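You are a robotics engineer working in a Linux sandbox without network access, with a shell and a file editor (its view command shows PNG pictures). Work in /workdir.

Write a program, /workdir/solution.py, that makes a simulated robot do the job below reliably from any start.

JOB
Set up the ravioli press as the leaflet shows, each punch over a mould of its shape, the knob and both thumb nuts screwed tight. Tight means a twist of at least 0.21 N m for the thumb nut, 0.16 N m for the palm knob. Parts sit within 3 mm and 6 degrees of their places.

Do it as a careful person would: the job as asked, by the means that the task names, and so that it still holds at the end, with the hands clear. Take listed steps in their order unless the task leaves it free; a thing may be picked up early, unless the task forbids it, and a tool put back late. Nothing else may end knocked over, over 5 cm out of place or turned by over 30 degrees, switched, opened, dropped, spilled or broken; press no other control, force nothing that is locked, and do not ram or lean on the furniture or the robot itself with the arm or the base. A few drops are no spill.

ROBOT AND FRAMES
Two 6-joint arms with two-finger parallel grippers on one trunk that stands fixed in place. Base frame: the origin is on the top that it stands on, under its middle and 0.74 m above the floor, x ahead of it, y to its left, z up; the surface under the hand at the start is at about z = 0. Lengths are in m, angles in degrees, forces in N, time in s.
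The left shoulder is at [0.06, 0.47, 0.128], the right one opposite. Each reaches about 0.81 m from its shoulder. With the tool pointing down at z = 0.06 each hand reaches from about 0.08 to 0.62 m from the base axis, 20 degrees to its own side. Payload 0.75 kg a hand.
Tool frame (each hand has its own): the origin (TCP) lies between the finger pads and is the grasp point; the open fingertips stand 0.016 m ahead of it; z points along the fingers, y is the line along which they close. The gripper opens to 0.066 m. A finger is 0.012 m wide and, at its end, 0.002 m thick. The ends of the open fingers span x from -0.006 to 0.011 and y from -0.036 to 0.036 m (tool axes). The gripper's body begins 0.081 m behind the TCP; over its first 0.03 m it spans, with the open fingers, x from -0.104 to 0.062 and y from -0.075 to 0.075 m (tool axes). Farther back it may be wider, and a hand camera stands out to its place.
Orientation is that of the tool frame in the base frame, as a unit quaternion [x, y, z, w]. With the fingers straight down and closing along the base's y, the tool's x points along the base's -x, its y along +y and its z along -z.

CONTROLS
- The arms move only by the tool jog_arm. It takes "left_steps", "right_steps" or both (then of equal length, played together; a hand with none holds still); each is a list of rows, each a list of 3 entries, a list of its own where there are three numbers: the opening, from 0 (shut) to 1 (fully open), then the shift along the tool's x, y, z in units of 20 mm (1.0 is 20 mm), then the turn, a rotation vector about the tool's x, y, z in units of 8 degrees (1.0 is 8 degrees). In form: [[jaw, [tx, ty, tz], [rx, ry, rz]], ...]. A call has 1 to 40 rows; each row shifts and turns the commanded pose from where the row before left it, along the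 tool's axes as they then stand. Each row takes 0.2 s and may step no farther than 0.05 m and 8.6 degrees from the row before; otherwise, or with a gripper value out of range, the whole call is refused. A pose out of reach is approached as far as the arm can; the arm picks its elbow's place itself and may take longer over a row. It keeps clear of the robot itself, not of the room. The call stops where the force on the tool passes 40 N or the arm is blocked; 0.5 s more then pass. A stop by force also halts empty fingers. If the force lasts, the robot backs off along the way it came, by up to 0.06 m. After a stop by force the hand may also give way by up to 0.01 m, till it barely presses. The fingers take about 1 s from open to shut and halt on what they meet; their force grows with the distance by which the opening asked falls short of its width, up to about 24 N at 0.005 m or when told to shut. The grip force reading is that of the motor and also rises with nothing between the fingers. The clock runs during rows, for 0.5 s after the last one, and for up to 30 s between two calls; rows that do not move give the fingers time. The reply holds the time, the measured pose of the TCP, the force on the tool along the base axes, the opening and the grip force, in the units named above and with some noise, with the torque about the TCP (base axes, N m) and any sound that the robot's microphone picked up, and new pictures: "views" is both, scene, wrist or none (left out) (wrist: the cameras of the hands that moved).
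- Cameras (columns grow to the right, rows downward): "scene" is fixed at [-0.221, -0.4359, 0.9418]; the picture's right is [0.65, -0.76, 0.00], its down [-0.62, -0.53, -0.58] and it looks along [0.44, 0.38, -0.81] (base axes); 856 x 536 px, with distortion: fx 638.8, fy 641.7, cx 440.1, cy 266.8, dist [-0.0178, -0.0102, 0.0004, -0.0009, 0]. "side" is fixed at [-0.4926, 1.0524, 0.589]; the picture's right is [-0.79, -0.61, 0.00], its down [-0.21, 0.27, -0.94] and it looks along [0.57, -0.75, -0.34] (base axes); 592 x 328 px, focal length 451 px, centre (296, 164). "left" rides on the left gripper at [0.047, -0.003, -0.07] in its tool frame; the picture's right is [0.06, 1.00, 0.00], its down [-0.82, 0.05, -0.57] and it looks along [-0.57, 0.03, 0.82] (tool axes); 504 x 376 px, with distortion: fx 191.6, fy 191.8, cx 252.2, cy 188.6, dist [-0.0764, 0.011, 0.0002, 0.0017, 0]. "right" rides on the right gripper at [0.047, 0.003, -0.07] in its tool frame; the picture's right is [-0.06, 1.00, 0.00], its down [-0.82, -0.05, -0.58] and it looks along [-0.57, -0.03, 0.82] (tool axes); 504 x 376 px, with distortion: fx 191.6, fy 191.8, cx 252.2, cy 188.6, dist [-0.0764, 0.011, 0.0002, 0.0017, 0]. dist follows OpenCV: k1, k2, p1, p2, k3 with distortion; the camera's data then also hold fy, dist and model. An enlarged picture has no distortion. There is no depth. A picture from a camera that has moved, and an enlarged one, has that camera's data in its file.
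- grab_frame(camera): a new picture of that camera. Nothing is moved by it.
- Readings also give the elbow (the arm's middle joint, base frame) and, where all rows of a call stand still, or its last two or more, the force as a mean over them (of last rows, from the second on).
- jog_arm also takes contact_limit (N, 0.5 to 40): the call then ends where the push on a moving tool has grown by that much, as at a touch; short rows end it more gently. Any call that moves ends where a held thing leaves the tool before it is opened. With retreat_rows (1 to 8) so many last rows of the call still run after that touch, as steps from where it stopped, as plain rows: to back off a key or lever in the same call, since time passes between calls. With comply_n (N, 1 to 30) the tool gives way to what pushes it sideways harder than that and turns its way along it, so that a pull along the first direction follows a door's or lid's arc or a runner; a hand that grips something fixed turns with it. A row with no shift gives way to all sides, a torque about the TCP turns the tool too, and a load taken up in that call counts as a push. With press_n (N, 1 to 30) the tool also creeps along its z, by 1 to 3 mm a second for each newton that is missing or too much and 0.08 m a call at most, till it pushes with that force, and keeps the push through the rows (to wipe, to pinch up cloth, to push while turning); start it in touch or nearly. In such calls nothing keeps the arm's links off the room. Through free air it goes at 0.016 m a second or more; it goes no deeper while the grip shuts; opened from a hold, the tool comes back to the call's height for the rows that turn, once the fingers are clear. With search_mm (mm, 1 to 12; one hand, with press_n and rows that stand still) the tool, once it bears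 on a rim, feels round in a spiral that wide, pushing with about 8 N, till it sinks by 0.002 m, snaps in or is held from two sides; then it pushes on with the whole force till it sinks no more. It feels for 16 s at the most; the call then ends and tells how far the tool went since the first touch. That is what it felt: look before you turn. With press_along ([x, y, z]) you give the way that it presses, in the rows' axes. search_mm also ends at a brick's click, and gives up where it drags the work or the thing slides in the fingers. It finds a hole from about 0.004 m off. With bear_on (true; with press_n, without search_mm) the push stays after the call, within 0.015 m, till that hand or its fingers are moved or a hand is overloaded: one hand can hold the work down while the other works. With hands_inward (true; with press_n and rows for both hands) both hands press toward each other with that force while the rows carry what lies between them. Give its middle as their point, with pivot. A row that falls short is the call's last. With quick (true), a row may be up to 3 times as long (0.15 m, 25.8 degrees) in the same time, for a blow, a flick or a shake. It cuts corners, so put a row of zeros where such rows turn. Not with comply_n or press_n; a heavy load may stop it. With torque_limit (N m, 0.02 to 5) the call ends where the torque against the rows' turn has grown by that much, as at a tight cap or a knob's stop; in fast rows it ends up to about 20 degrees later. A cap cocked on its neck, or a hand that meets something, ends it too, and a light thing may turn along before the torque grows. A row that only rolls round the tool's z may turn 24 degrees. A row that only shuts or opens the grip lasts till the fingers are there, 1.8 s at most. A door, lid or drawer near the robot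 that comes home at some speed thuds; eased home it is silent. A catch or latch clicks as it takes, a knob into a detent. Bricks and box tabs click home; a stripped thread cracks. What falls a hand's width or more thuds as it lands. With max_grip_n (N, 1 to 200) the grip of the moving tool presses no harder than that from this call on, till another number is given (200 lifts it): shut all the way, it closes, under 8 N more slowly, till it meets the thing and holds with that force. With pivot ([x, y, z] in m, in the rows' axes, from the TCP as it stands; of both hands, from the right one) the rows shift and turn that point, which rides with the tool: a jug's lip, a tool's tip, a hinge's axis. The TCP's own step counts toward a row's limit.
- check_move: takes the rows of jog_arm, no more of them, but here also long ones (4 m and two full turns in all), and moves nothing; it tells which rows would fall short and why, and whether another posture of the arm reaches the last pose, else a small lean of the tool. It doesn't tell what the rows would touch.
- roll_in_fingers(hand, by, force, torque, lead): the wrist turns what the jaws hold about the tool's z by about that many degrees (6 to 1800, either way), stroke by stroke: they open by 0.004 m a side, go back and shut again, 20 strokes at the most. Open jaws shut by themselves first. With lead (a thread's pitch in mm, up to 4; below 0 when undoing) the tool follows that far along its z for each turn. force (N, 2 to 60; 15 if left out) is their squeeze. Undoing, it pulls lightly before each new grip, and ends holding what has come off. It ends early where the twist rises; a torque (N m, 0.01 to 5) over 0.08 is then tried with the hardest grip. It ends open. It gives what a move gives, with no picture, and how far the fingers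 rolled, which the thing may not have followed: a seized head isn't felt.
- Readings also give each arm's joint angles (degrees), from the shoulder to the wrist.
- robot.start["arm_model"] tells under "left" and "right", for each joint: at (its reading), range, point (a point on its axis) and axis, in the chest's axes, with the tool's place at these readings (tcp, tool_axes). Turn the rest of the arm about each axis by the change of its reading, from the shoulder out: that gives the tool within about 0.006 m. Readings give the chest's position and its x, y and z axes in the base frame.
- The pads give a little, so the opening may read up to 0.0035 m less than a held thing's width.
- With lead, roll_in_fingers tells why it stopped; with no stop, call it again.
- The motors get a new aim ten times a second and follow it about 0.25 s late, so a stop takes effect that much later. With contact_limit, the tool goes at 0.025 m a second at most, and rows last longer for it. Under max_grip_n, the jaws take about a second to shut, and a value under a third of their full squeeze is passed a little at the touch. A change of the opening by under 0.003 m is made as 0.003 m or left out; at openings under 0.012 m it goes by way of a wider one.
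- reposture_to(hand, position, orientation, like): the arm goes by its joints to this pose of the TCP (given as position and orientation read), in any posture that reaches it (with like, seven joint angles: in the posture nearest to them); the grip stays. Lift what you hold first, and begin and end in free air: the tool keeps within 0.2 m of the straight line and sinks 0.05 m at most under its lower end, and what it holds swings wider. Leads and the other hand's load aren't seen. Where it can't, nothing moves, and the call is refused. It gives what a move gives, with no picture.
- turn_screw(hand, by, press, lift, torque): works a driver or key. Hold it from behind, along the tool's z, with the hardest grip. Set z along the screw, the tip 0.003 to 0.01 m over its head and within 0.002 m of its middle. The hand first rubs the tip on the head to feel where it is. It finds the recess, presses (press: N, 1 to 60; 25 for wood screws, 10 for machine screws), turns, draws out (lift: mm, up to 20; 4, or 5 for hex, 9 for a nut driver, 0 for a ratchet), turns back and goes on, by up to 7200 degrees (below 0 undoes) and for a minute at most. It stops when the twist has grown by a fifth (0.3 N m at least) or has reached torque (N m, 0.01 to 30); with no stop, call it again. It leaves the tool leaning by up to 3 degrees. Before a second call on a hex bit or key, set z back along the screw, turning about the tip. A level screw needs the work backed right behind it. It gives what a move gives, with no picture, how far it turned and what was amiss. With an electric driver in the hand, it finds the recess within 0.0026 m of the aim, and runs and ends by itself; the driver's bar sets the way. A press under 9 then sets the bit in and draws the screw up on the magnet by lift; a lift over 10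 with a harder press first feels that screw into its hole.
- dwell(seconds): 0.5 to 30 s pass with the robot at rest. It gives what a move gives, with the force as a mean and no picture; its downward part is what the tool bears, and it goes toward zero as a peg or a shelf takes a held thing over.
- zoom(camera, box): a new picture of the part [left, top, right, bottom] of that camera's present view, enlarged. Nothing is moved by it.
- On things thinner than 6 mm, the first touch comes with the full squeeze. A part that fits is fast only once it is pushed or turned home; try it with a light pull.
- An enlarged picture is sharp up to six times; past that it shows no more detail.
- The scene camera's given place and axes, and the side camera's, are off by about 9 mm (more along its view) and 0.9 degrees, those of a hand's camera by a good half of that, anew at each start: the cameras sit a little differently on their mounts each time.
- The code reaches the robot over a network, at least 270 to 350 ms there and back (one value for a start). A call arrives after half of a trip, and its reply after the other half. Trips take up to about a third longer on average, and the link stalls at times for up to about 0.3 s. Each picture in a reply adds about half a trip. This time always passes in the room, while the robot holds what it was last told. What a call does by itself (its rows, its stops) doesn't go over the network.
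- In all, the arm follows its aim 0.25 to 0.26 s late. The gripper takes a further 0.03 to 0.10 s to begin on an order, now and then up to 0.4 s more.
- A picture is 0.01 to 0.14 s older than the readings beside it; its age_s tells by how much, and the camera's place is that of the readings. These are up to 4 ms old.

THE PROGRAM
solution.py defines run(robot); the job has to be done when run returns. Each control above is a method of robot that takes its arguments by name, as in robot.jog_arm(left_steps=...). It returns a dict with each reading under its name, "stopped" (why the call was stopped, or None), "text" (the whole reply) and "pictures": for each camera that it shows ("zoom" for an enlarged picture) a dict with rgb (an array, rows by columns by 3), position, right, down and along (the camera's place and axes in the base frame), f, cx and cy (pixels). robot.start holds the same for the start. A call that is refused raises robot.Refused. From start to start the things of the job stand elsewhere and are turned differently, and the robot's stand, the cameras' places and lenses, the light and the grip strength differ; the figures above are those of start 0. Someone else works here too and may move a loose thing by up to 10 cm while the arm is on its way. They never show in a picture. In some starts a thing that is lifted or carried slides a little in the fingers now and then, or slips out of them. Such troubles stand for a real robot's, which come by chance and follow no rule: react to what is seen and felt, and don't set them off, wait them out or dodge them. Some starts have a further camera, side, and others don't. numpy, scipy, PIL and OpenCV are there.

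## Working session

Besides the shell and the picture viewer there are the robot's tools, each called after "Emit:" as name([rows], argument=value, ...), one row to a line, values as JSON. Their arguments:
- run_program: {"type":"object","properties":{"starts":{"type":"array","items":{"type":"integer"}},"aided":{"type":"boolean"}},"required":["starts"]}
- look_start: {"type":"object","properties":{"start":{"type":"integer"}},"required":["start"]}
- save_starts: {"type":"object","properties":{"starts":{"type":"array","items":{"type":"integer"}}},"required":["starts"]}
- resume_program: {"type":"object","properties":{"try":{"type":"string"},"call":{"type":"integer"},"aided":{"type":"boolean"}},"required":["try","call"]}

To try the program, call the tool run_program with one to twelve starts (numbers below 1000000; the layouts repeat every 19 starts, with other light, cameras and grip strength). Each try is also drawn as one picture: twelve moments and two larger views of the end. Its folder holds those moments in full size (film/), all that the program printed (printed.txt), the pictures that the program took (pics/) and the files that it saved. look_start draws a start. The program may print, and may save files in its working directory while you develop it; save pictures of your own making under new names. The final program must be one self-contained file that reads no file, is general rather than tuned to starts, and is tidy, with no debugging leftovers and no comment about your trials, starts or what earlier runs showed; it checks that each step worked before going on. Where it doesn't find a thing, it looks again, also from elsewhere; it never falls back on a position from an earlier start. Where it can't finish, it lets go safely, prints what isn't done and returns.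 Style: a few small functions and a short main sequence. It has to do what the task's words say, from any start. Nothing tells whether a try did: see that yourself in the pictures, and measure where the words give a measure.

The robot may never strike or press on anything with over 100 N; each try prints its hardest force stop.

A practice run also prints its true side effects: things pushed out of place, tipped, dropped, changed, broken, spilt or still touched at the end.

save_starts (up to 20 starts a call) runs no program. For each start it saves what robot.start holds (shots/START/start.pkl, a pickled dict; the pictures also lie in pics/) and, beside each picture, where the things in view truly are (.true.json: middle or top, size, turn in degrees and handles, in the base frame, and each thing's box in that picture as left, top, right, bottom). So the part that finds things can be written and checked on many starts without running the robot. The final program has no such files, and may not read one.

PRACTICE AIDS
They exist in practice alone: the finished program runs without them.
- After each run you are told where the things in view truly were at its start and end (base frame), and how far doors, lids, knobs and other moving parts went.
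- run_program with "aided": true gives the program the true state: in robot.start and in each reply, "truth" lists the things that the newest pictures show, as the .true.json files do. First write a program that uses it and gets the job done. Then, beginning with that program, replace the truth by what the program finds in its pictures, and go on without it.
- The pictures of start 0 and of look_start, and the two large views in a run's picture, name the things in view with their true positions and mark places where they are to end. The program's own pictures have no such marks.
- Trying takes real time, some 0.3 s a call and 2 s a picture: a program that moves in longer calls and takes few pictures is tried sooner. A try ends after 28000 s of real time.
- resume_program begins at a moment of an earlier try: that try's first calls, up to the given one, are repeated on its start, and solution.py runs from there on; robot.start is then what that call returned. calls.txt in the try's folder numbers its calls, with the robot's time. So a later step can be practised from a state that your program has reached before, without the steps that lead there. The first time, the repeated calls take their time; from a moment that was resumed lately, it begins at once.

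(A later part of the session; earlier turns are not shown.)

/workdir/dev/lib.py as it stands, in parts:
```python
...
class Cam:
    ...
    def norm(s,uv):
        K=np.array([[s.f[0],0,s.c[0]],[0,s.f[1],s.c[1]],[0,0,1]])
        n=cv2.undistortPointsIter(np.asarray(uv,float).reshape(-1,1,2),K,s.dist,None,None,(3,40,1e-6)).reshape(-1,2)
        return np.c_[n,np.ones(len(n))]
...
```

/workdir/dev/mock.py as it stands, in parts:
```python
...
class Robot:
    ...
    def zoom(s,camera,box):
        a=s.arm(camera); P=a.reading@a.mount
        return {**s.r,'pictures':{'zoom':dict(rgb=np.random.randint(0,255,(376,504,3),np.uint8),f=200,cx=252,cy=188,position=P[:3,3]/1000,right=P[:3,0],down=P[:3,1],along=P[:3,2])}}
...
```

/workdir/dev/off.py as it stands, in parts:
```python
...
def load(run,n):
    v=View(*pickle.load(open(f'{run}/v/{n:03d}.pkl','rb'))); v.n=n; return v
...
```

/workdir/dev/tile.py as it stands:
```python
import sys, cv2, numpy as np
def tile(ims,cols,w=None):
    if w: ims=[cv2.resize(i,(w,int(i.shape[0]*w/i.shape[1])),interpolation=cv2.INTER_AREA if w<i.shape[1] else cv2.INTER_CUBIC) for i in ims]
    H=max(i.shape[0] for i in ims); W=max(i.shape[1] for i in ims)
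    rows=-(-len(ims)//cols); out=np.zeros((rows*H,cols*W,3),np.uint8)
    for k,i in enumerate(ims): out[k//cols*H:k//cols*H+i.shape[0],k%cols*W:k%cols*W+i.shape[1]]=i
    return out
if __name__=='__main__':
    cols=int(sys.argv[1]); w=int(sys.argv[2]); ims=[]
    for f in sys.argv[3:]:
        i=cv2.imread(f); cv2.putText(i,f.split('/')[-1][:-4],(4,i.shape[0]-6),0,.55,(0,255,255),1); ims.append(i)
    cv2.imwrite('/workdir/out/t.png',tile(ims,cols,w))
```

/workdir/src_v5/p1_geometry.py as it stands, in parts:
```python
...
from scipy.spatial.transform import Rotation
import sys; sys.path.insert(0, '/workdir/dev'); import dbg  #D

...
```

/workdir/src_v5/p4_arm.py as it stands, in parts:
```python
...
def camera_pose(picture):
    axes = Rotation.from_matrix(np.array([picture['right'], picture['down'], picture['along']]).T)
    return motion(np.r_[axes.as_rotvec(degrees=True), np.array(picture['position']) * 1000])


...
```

View /workdir/out/t.png

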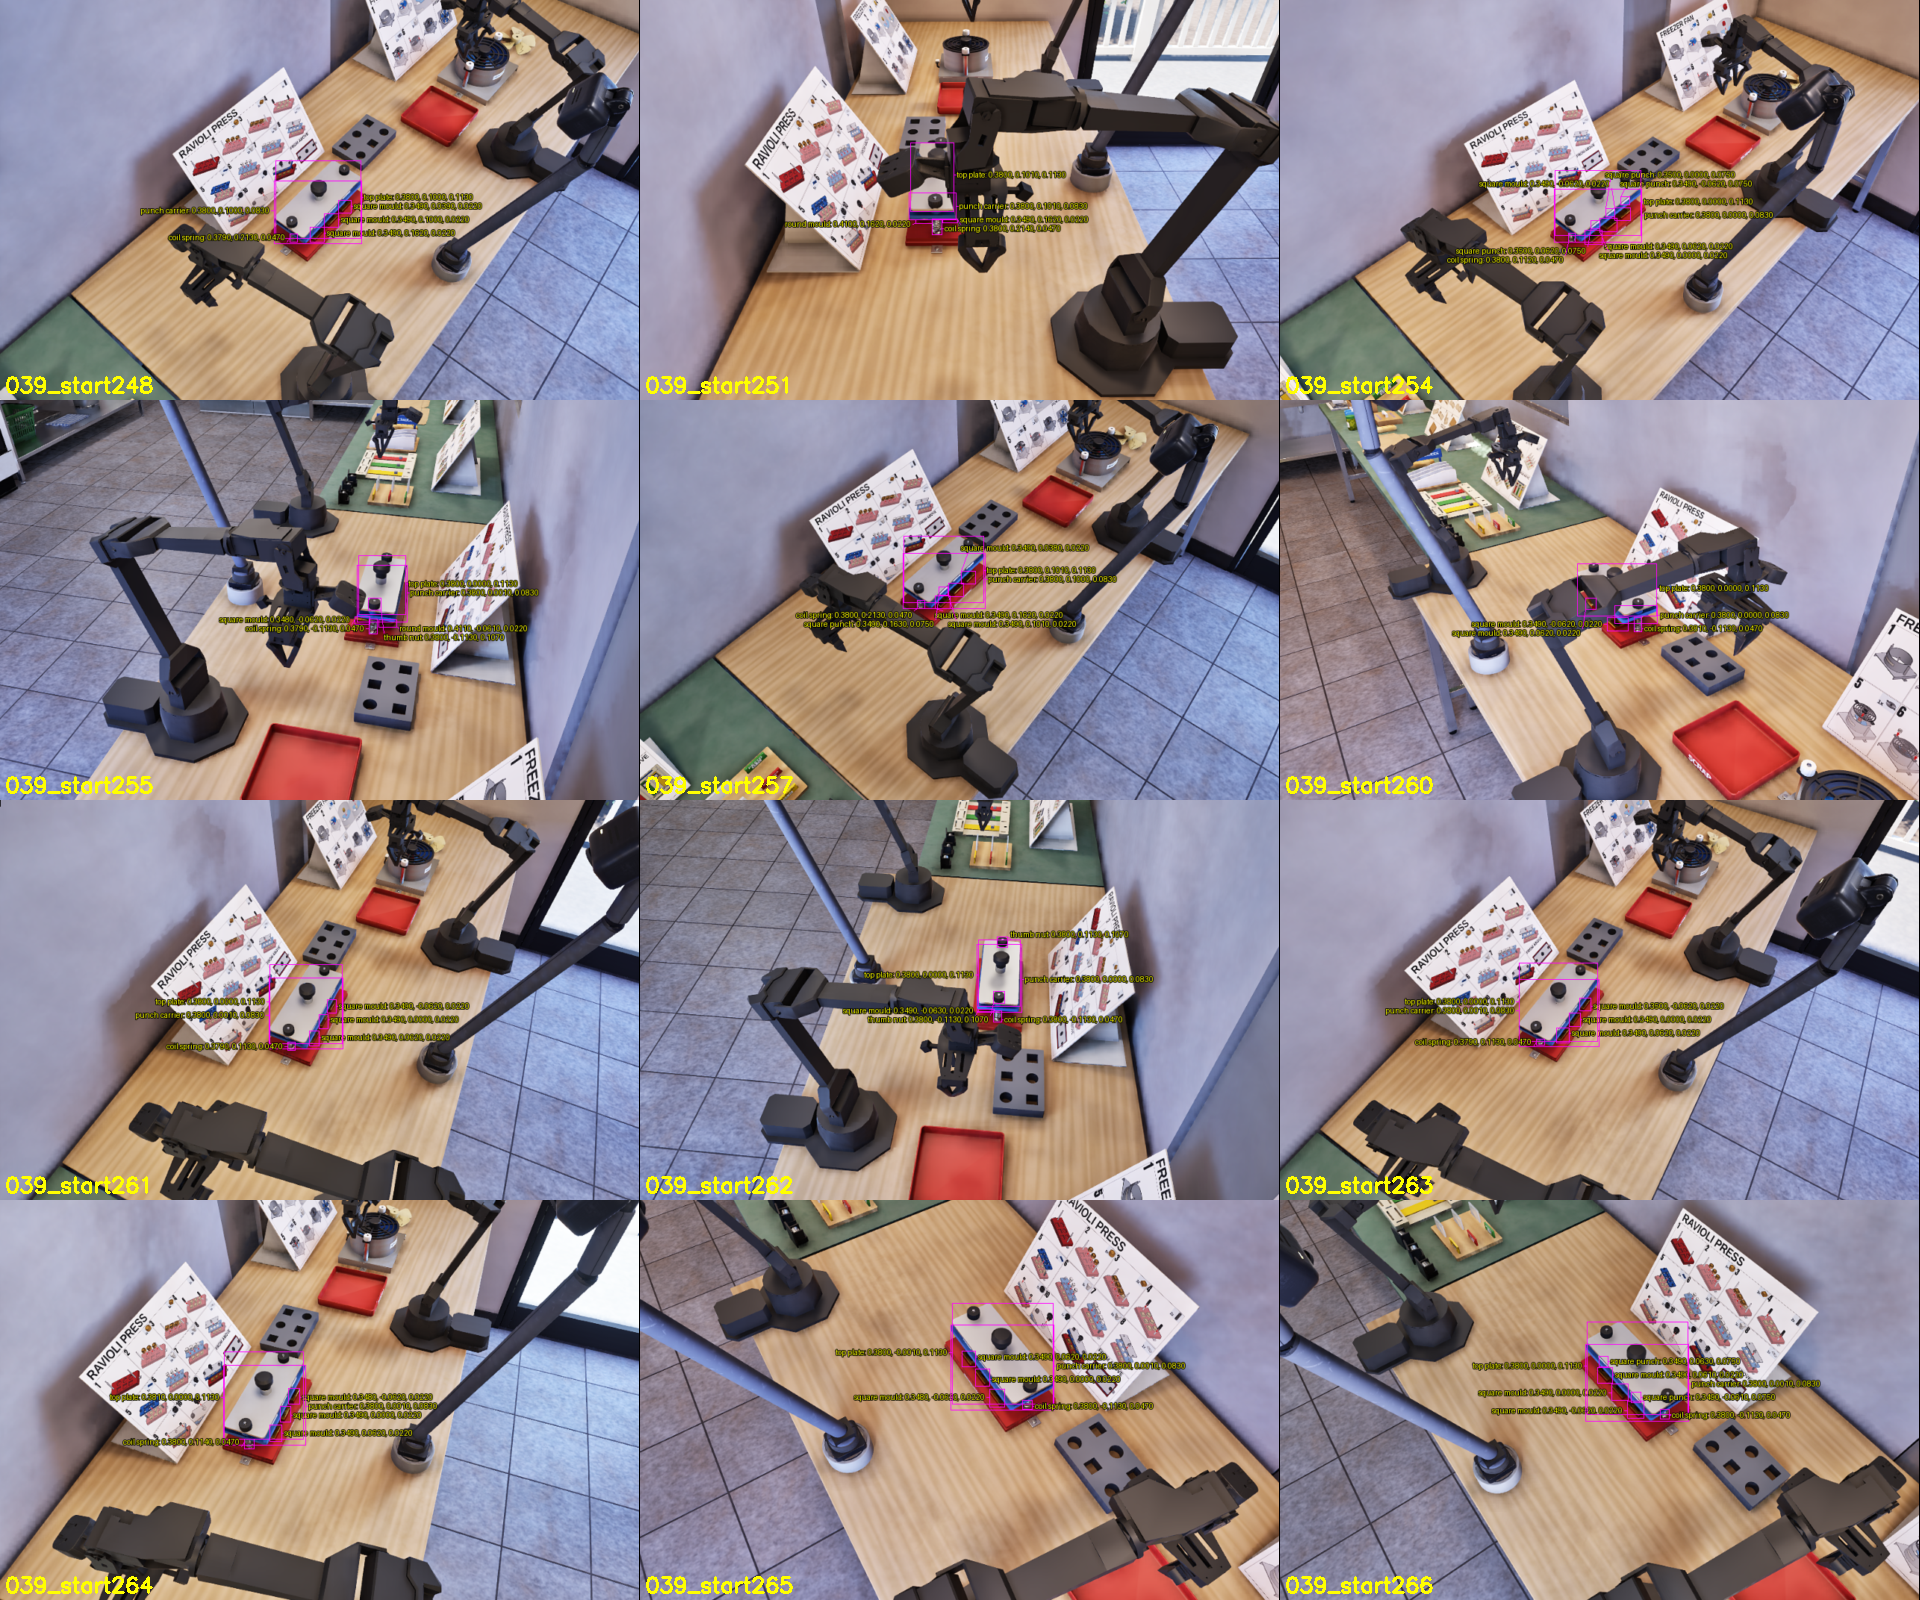

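```bash
cd /workdir; python - <<'E'
import cv2,glob,sys,json,numpy as np
sys.path.insert(0,'/workdir/dev')
from tile import tile
ims=[]
def add(i,t): i=i.copy(); cv2.putText(i,t,(5,i.shape[0]-8),0,.7,(0,255,255),2); ims.append(i)
def zooms(s): return sorted(glob.glob(f'runs/039_start{s}/pics/*zoom.png'),key=lambda f:int(f.split('/')[-1].split('_')[0]))
for s in (251,260):
    add(cv2.imread(f'runs/039_start{s}/film.png')[600:,640:],f'{s} end'); add(cv2.imread(zooms(s)[-1]),f'{s} last')
def aimed(s,p):
    out=[]
    for f in zooms(s):
        j=json.load(open(f[:-3]+'json')); d=np.array(p)-j['position']; l=np.array([j['right'],j['down'],j['along']])@d
        u=l[:2]/l[2]*j['f']+(j['cx'],j['cy'])
        if l[2]>0 and np.linalg.norm(d)<.19 and np.linalg.norm(u-(252,188))<30: out.append(f)
    return out
for s,p in ((255,(.411,.062,.075)),(262,(.411,0,.022)),(262,(.349,0,.022))):
    F=aimed(s,p); print(s,p,[f.split('/')[-1] for f in F])
    if s==262: F=[f for f in F if int(f.split('/')[-1].split('_')[0])<85]
    add(cv2.imread(F[-1]),f'{s} {F[-1].split("/")[-1]}')
cv2.imwrite('/workdir/out/t.png',tile(ims,4,480))
E
```

```text
255 (0.411, 0.062, 0.075) ['232_zoom.png', '942_zoom.png', '1126_zoom.png']
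262 (0.411, 0, 0.022) ['147_zoom.png', '273_zoom.png', '396_zoom.png', '511_zoom.png']Traceback (most recent call last):
  File "<stdin>", line 19, in <module>
IndexError: list index out of range
```

View /workdir/out/t.png

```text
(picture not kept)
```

```bash
cd /workdir; python - <<'E'
import cv2,glob,sys,json,numpy as np
sys.path.insert(0,'/workdir/dev')
from tile import tile
ims=[]
def add(i,t): i=i.copy(); cv2.putText(i,t,(5,i.shape[0]-8),0,.7,(0,255,255),2); ims.append(i)
def zooms(s): return sorted(glob.glob(f'runs/039_start{s}/pics/*zoom.png'),key=lambda f:int(f.split('/')[-1].split('_')[0]))
for s in (251,260):
    add(cv2.imread(f'runs/039_start{s}/film.png')[600:,640:],f'{s} end'); add(cv2.imread(zooms(s)[-1]),f'{s} last')
def aimed(s,p):
    out=[]
    for f in zooms(s):
        j=json.load(open(f[:-3]+'json')); d=np.array(p)-j['position']; l=np.array([j['right'],j['down'],j['along']])@d
        u=l[:2]/l[2]*j['f']+(j['cx'],j['cy'])
        if l[2]>0 and np.linalg.norm(d)<.19 and np.linalg.norm(u-(252,188))<30: out.append(f)
    return out
for s,p in ((255,(.411,.062,.075)),(262,(.411,0,.022)),(262,(.349,0,.022))):
    F=aimed(s,p); print(s,p,[f.split('/')[-1] for f in F])
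    add(cv2.imread(F[-1]),f'{s} {F[-1].split("/")[-1]}')
cv2.imwrite('/workdir/out/u.png',tile(ims,4,480))
E
```

```text
255 (0.411, 0.062, 0.075) ['232_zoom.png', '942_zoom.png', '1126_zoom.png']
262 (0.411, 0, 0.022) ['147_zoom.png', '273_zoom.png', '396_zoom.png', '511_zoom.png']
262 (0.349, 0, 0.022) ['298_zoom.png', '336_zoom.png', '382_zoom.png', '497_zoom.png']
```

View /workdir/out/u.png

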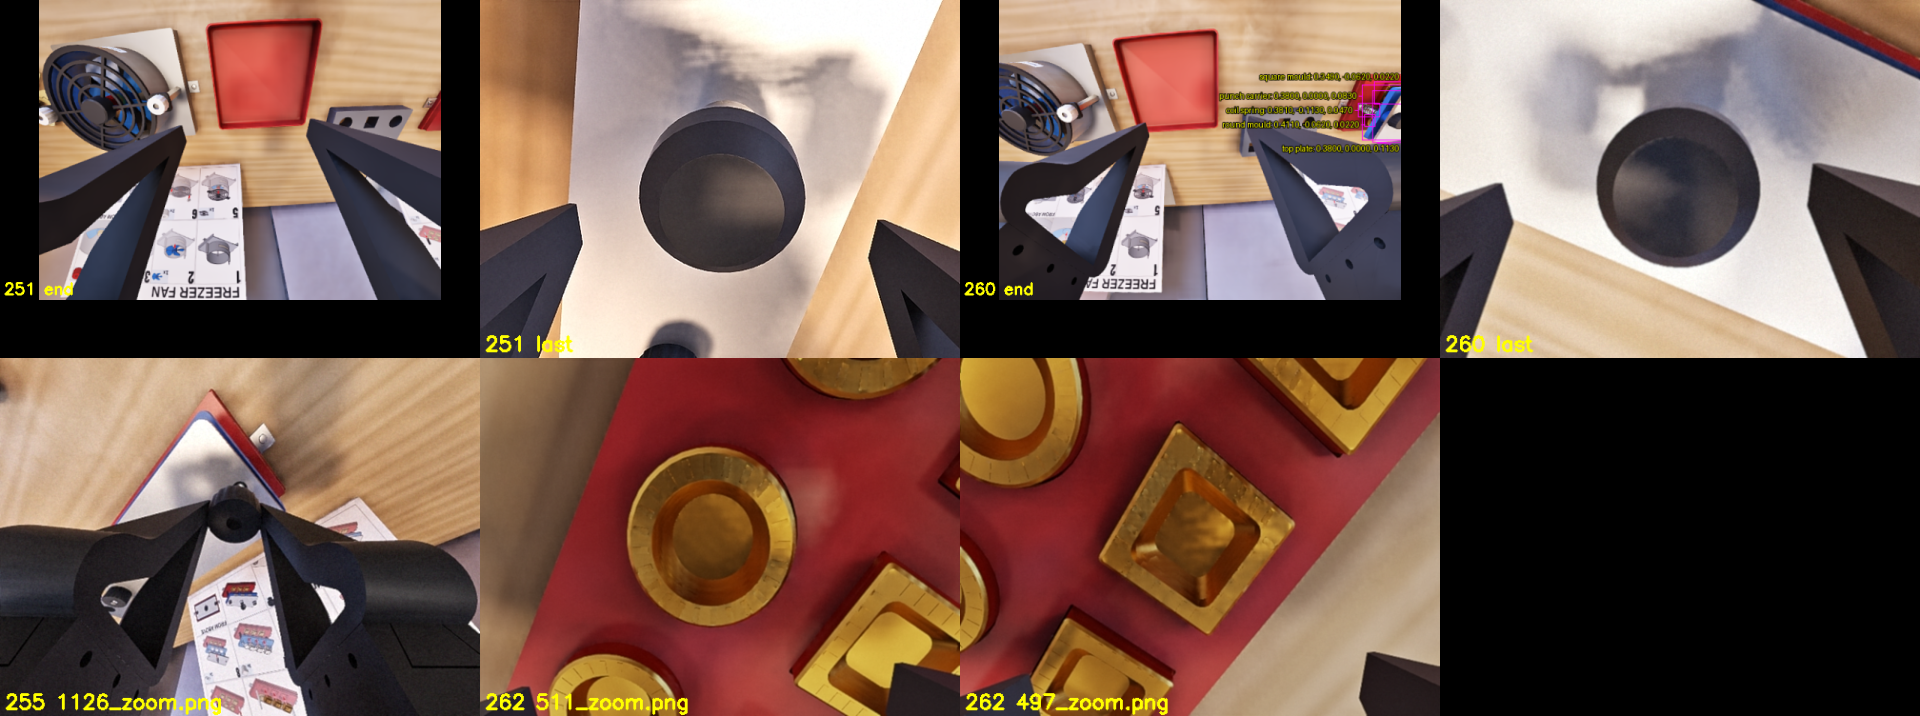

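```bash
cd /workdir; ls runs/039_start255/pics/*zoom.png | awk -F/ '{split($NF,a,"_"); if(a[1]>=940 && a[1]<=1040) print a[1], $0}' | sort -n | cut -d' ' -f2 > /tmp/l; wc -l < /tmp/l; python dev/tile.py 5 380 $(head -15 /tmp/l); cp out/t.png out/u.png; python -m pyflakes solution.py 2>&1 | head -5; grep -n "#" solution.py | cut -c1-170
```

```text
16
python3.13: No module named pyflakes
23:# ---------------------------------------------------------------- geometry
117:# ---------------------------------------------------------------- the things on the bench
119:# symmetry: the turn after which it looks the same (0 if round); tilts: the ways it can lie;
120:# pinch: how high the fingertips take it; width: how thick it is there.
266:# ---------------------------------------------------------------- seeing
268:SURE = .62  # the score from which a thing needs no closer look
339:    if thing.kind is SPRING:  # a coil has too many edges to tell its tilt and height by
363:    if thing.kind in PUNCHES:  # white against white, the edges within the outline may not show
411:    if thorough and fallen:  # its shaded side may not show the colour
436:    shape = colour ** 1.5 if unlikely and thing.kind is SPRING else thing.score  # a coil's side is ragged
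445:    floors += [z + 11 for z in floors if kind in COVERS]  # on the moulds or the punches
493:    around = fixture(at(*hint.centre), disc(28, (0, 1)))  # takes in a small part however it lies
505:# ---------------------------------------------------------------- the arms
509:LOWEST, HIGHEST = np.array([(-140, -60, 20, -100, 12, -165), (140, 80, 160, 100, 120, 165)])  # joint angles
511:PINCH = np.array([3, 0, 12])  # in the tool: where the fingertips hold a thing
512:GAZE = np.array([-.2, 0, .98])  # in the tool: the middle of what the camera sees past the fingers
563:        self.errors = np.zeros(12)  # of the six joints and of the camera's pose
569:        self.ways, self.bias = np.zeros(6), np.zeros(6)  # how the joints last turned; their further lead
570:        self.misgrips = []  # the poses in which it failed to take something
571:        self.load = self.source = None  # the thing in the hand, posed in the tool's frame; where it lay
634:        if fell_short:  # the robot has gone on from as far as it came
694:            if self.thrust > 10 and norm(miss) < 3:  # it rests on something, but near enough
734:# ---------------------------------------------------------------- getting to know the bench
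747:        self.steps, self.built, self.tightened = steps, {}, set()  # built: the part that each step put in
795:        arm.aim, arm.bias = arm.aim - arm.bias / 2, arm.bias / 2  # in part the bias is a drift of the aim
919:# ---------------------------------------------------------------- picking and placing
921:# grip: the tool's pose in the part's frame; part and goal: where the part is and is to be.
1173:# ---------------------------------------------------------------- the job
1178:    place: tuple  # where the part ends on the press
1179:    drop: float  # how far above that it is let go
1180:    depth: float  # how far it has slid in by then
1181:    proud: float = 0  # how much higher it may then seem to sit
1182:    tight: float = 0  # its twist in N m
1194:WRIST_FRICTION, TORQUE_NOISE = .12, .1  # N m: by how much the wrist's torque may read too high
1219:    if met:  # only now has the wrist come to rest at its aim
```

View /workdir/out/u.png

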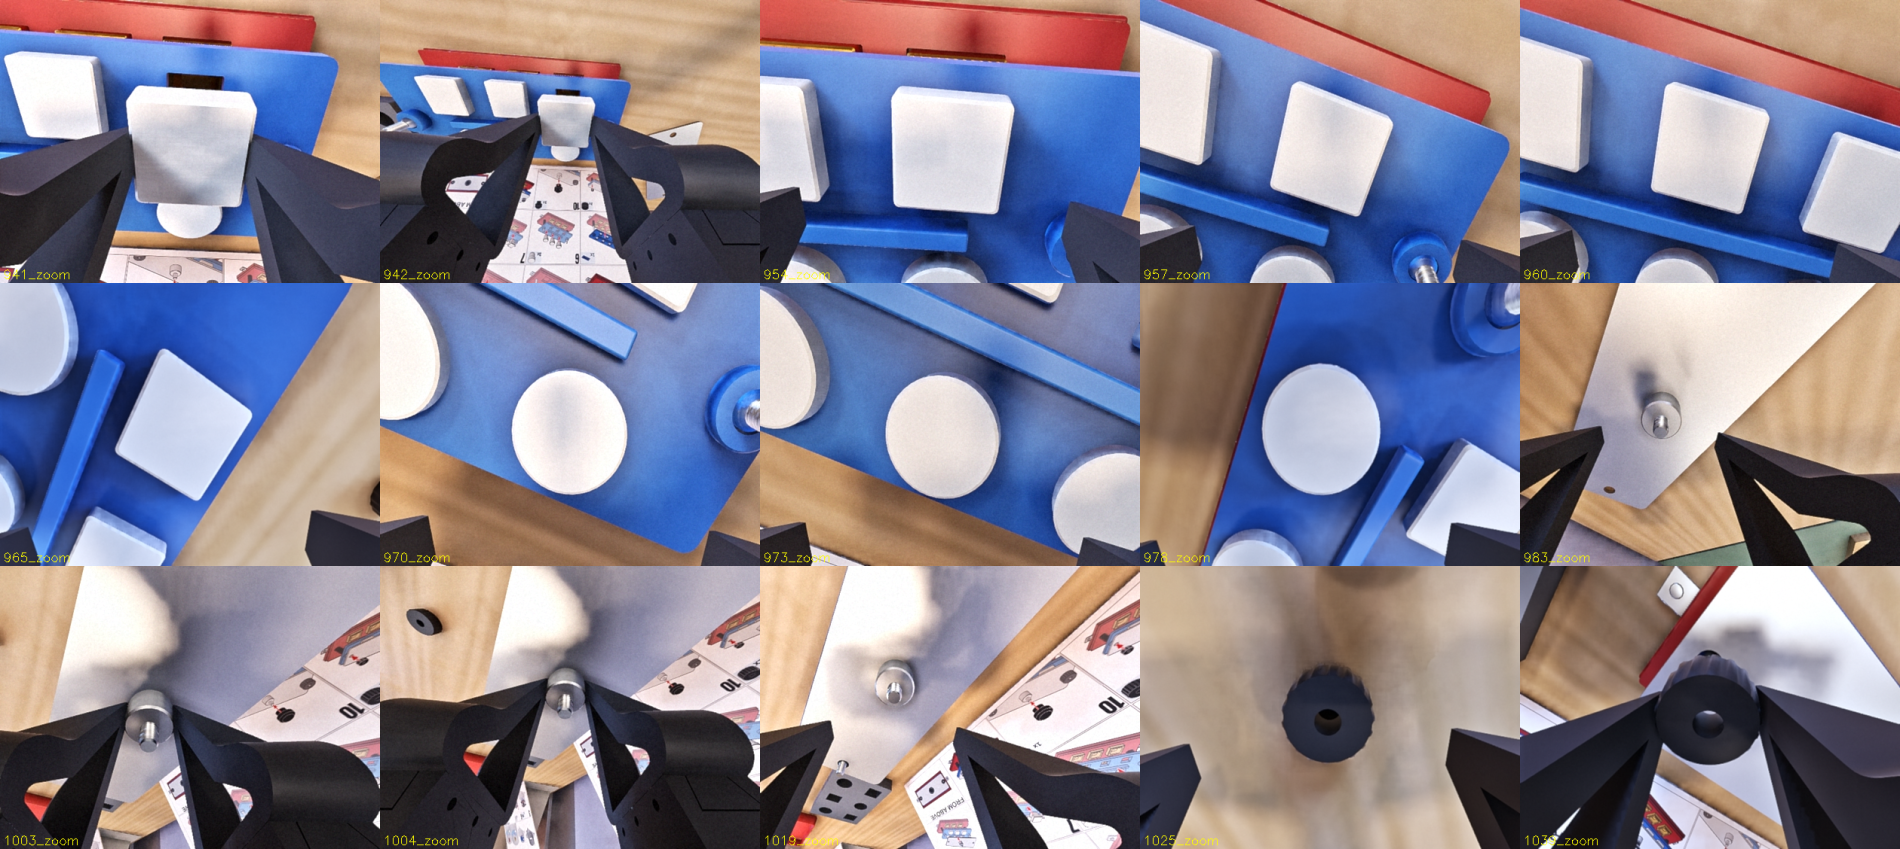

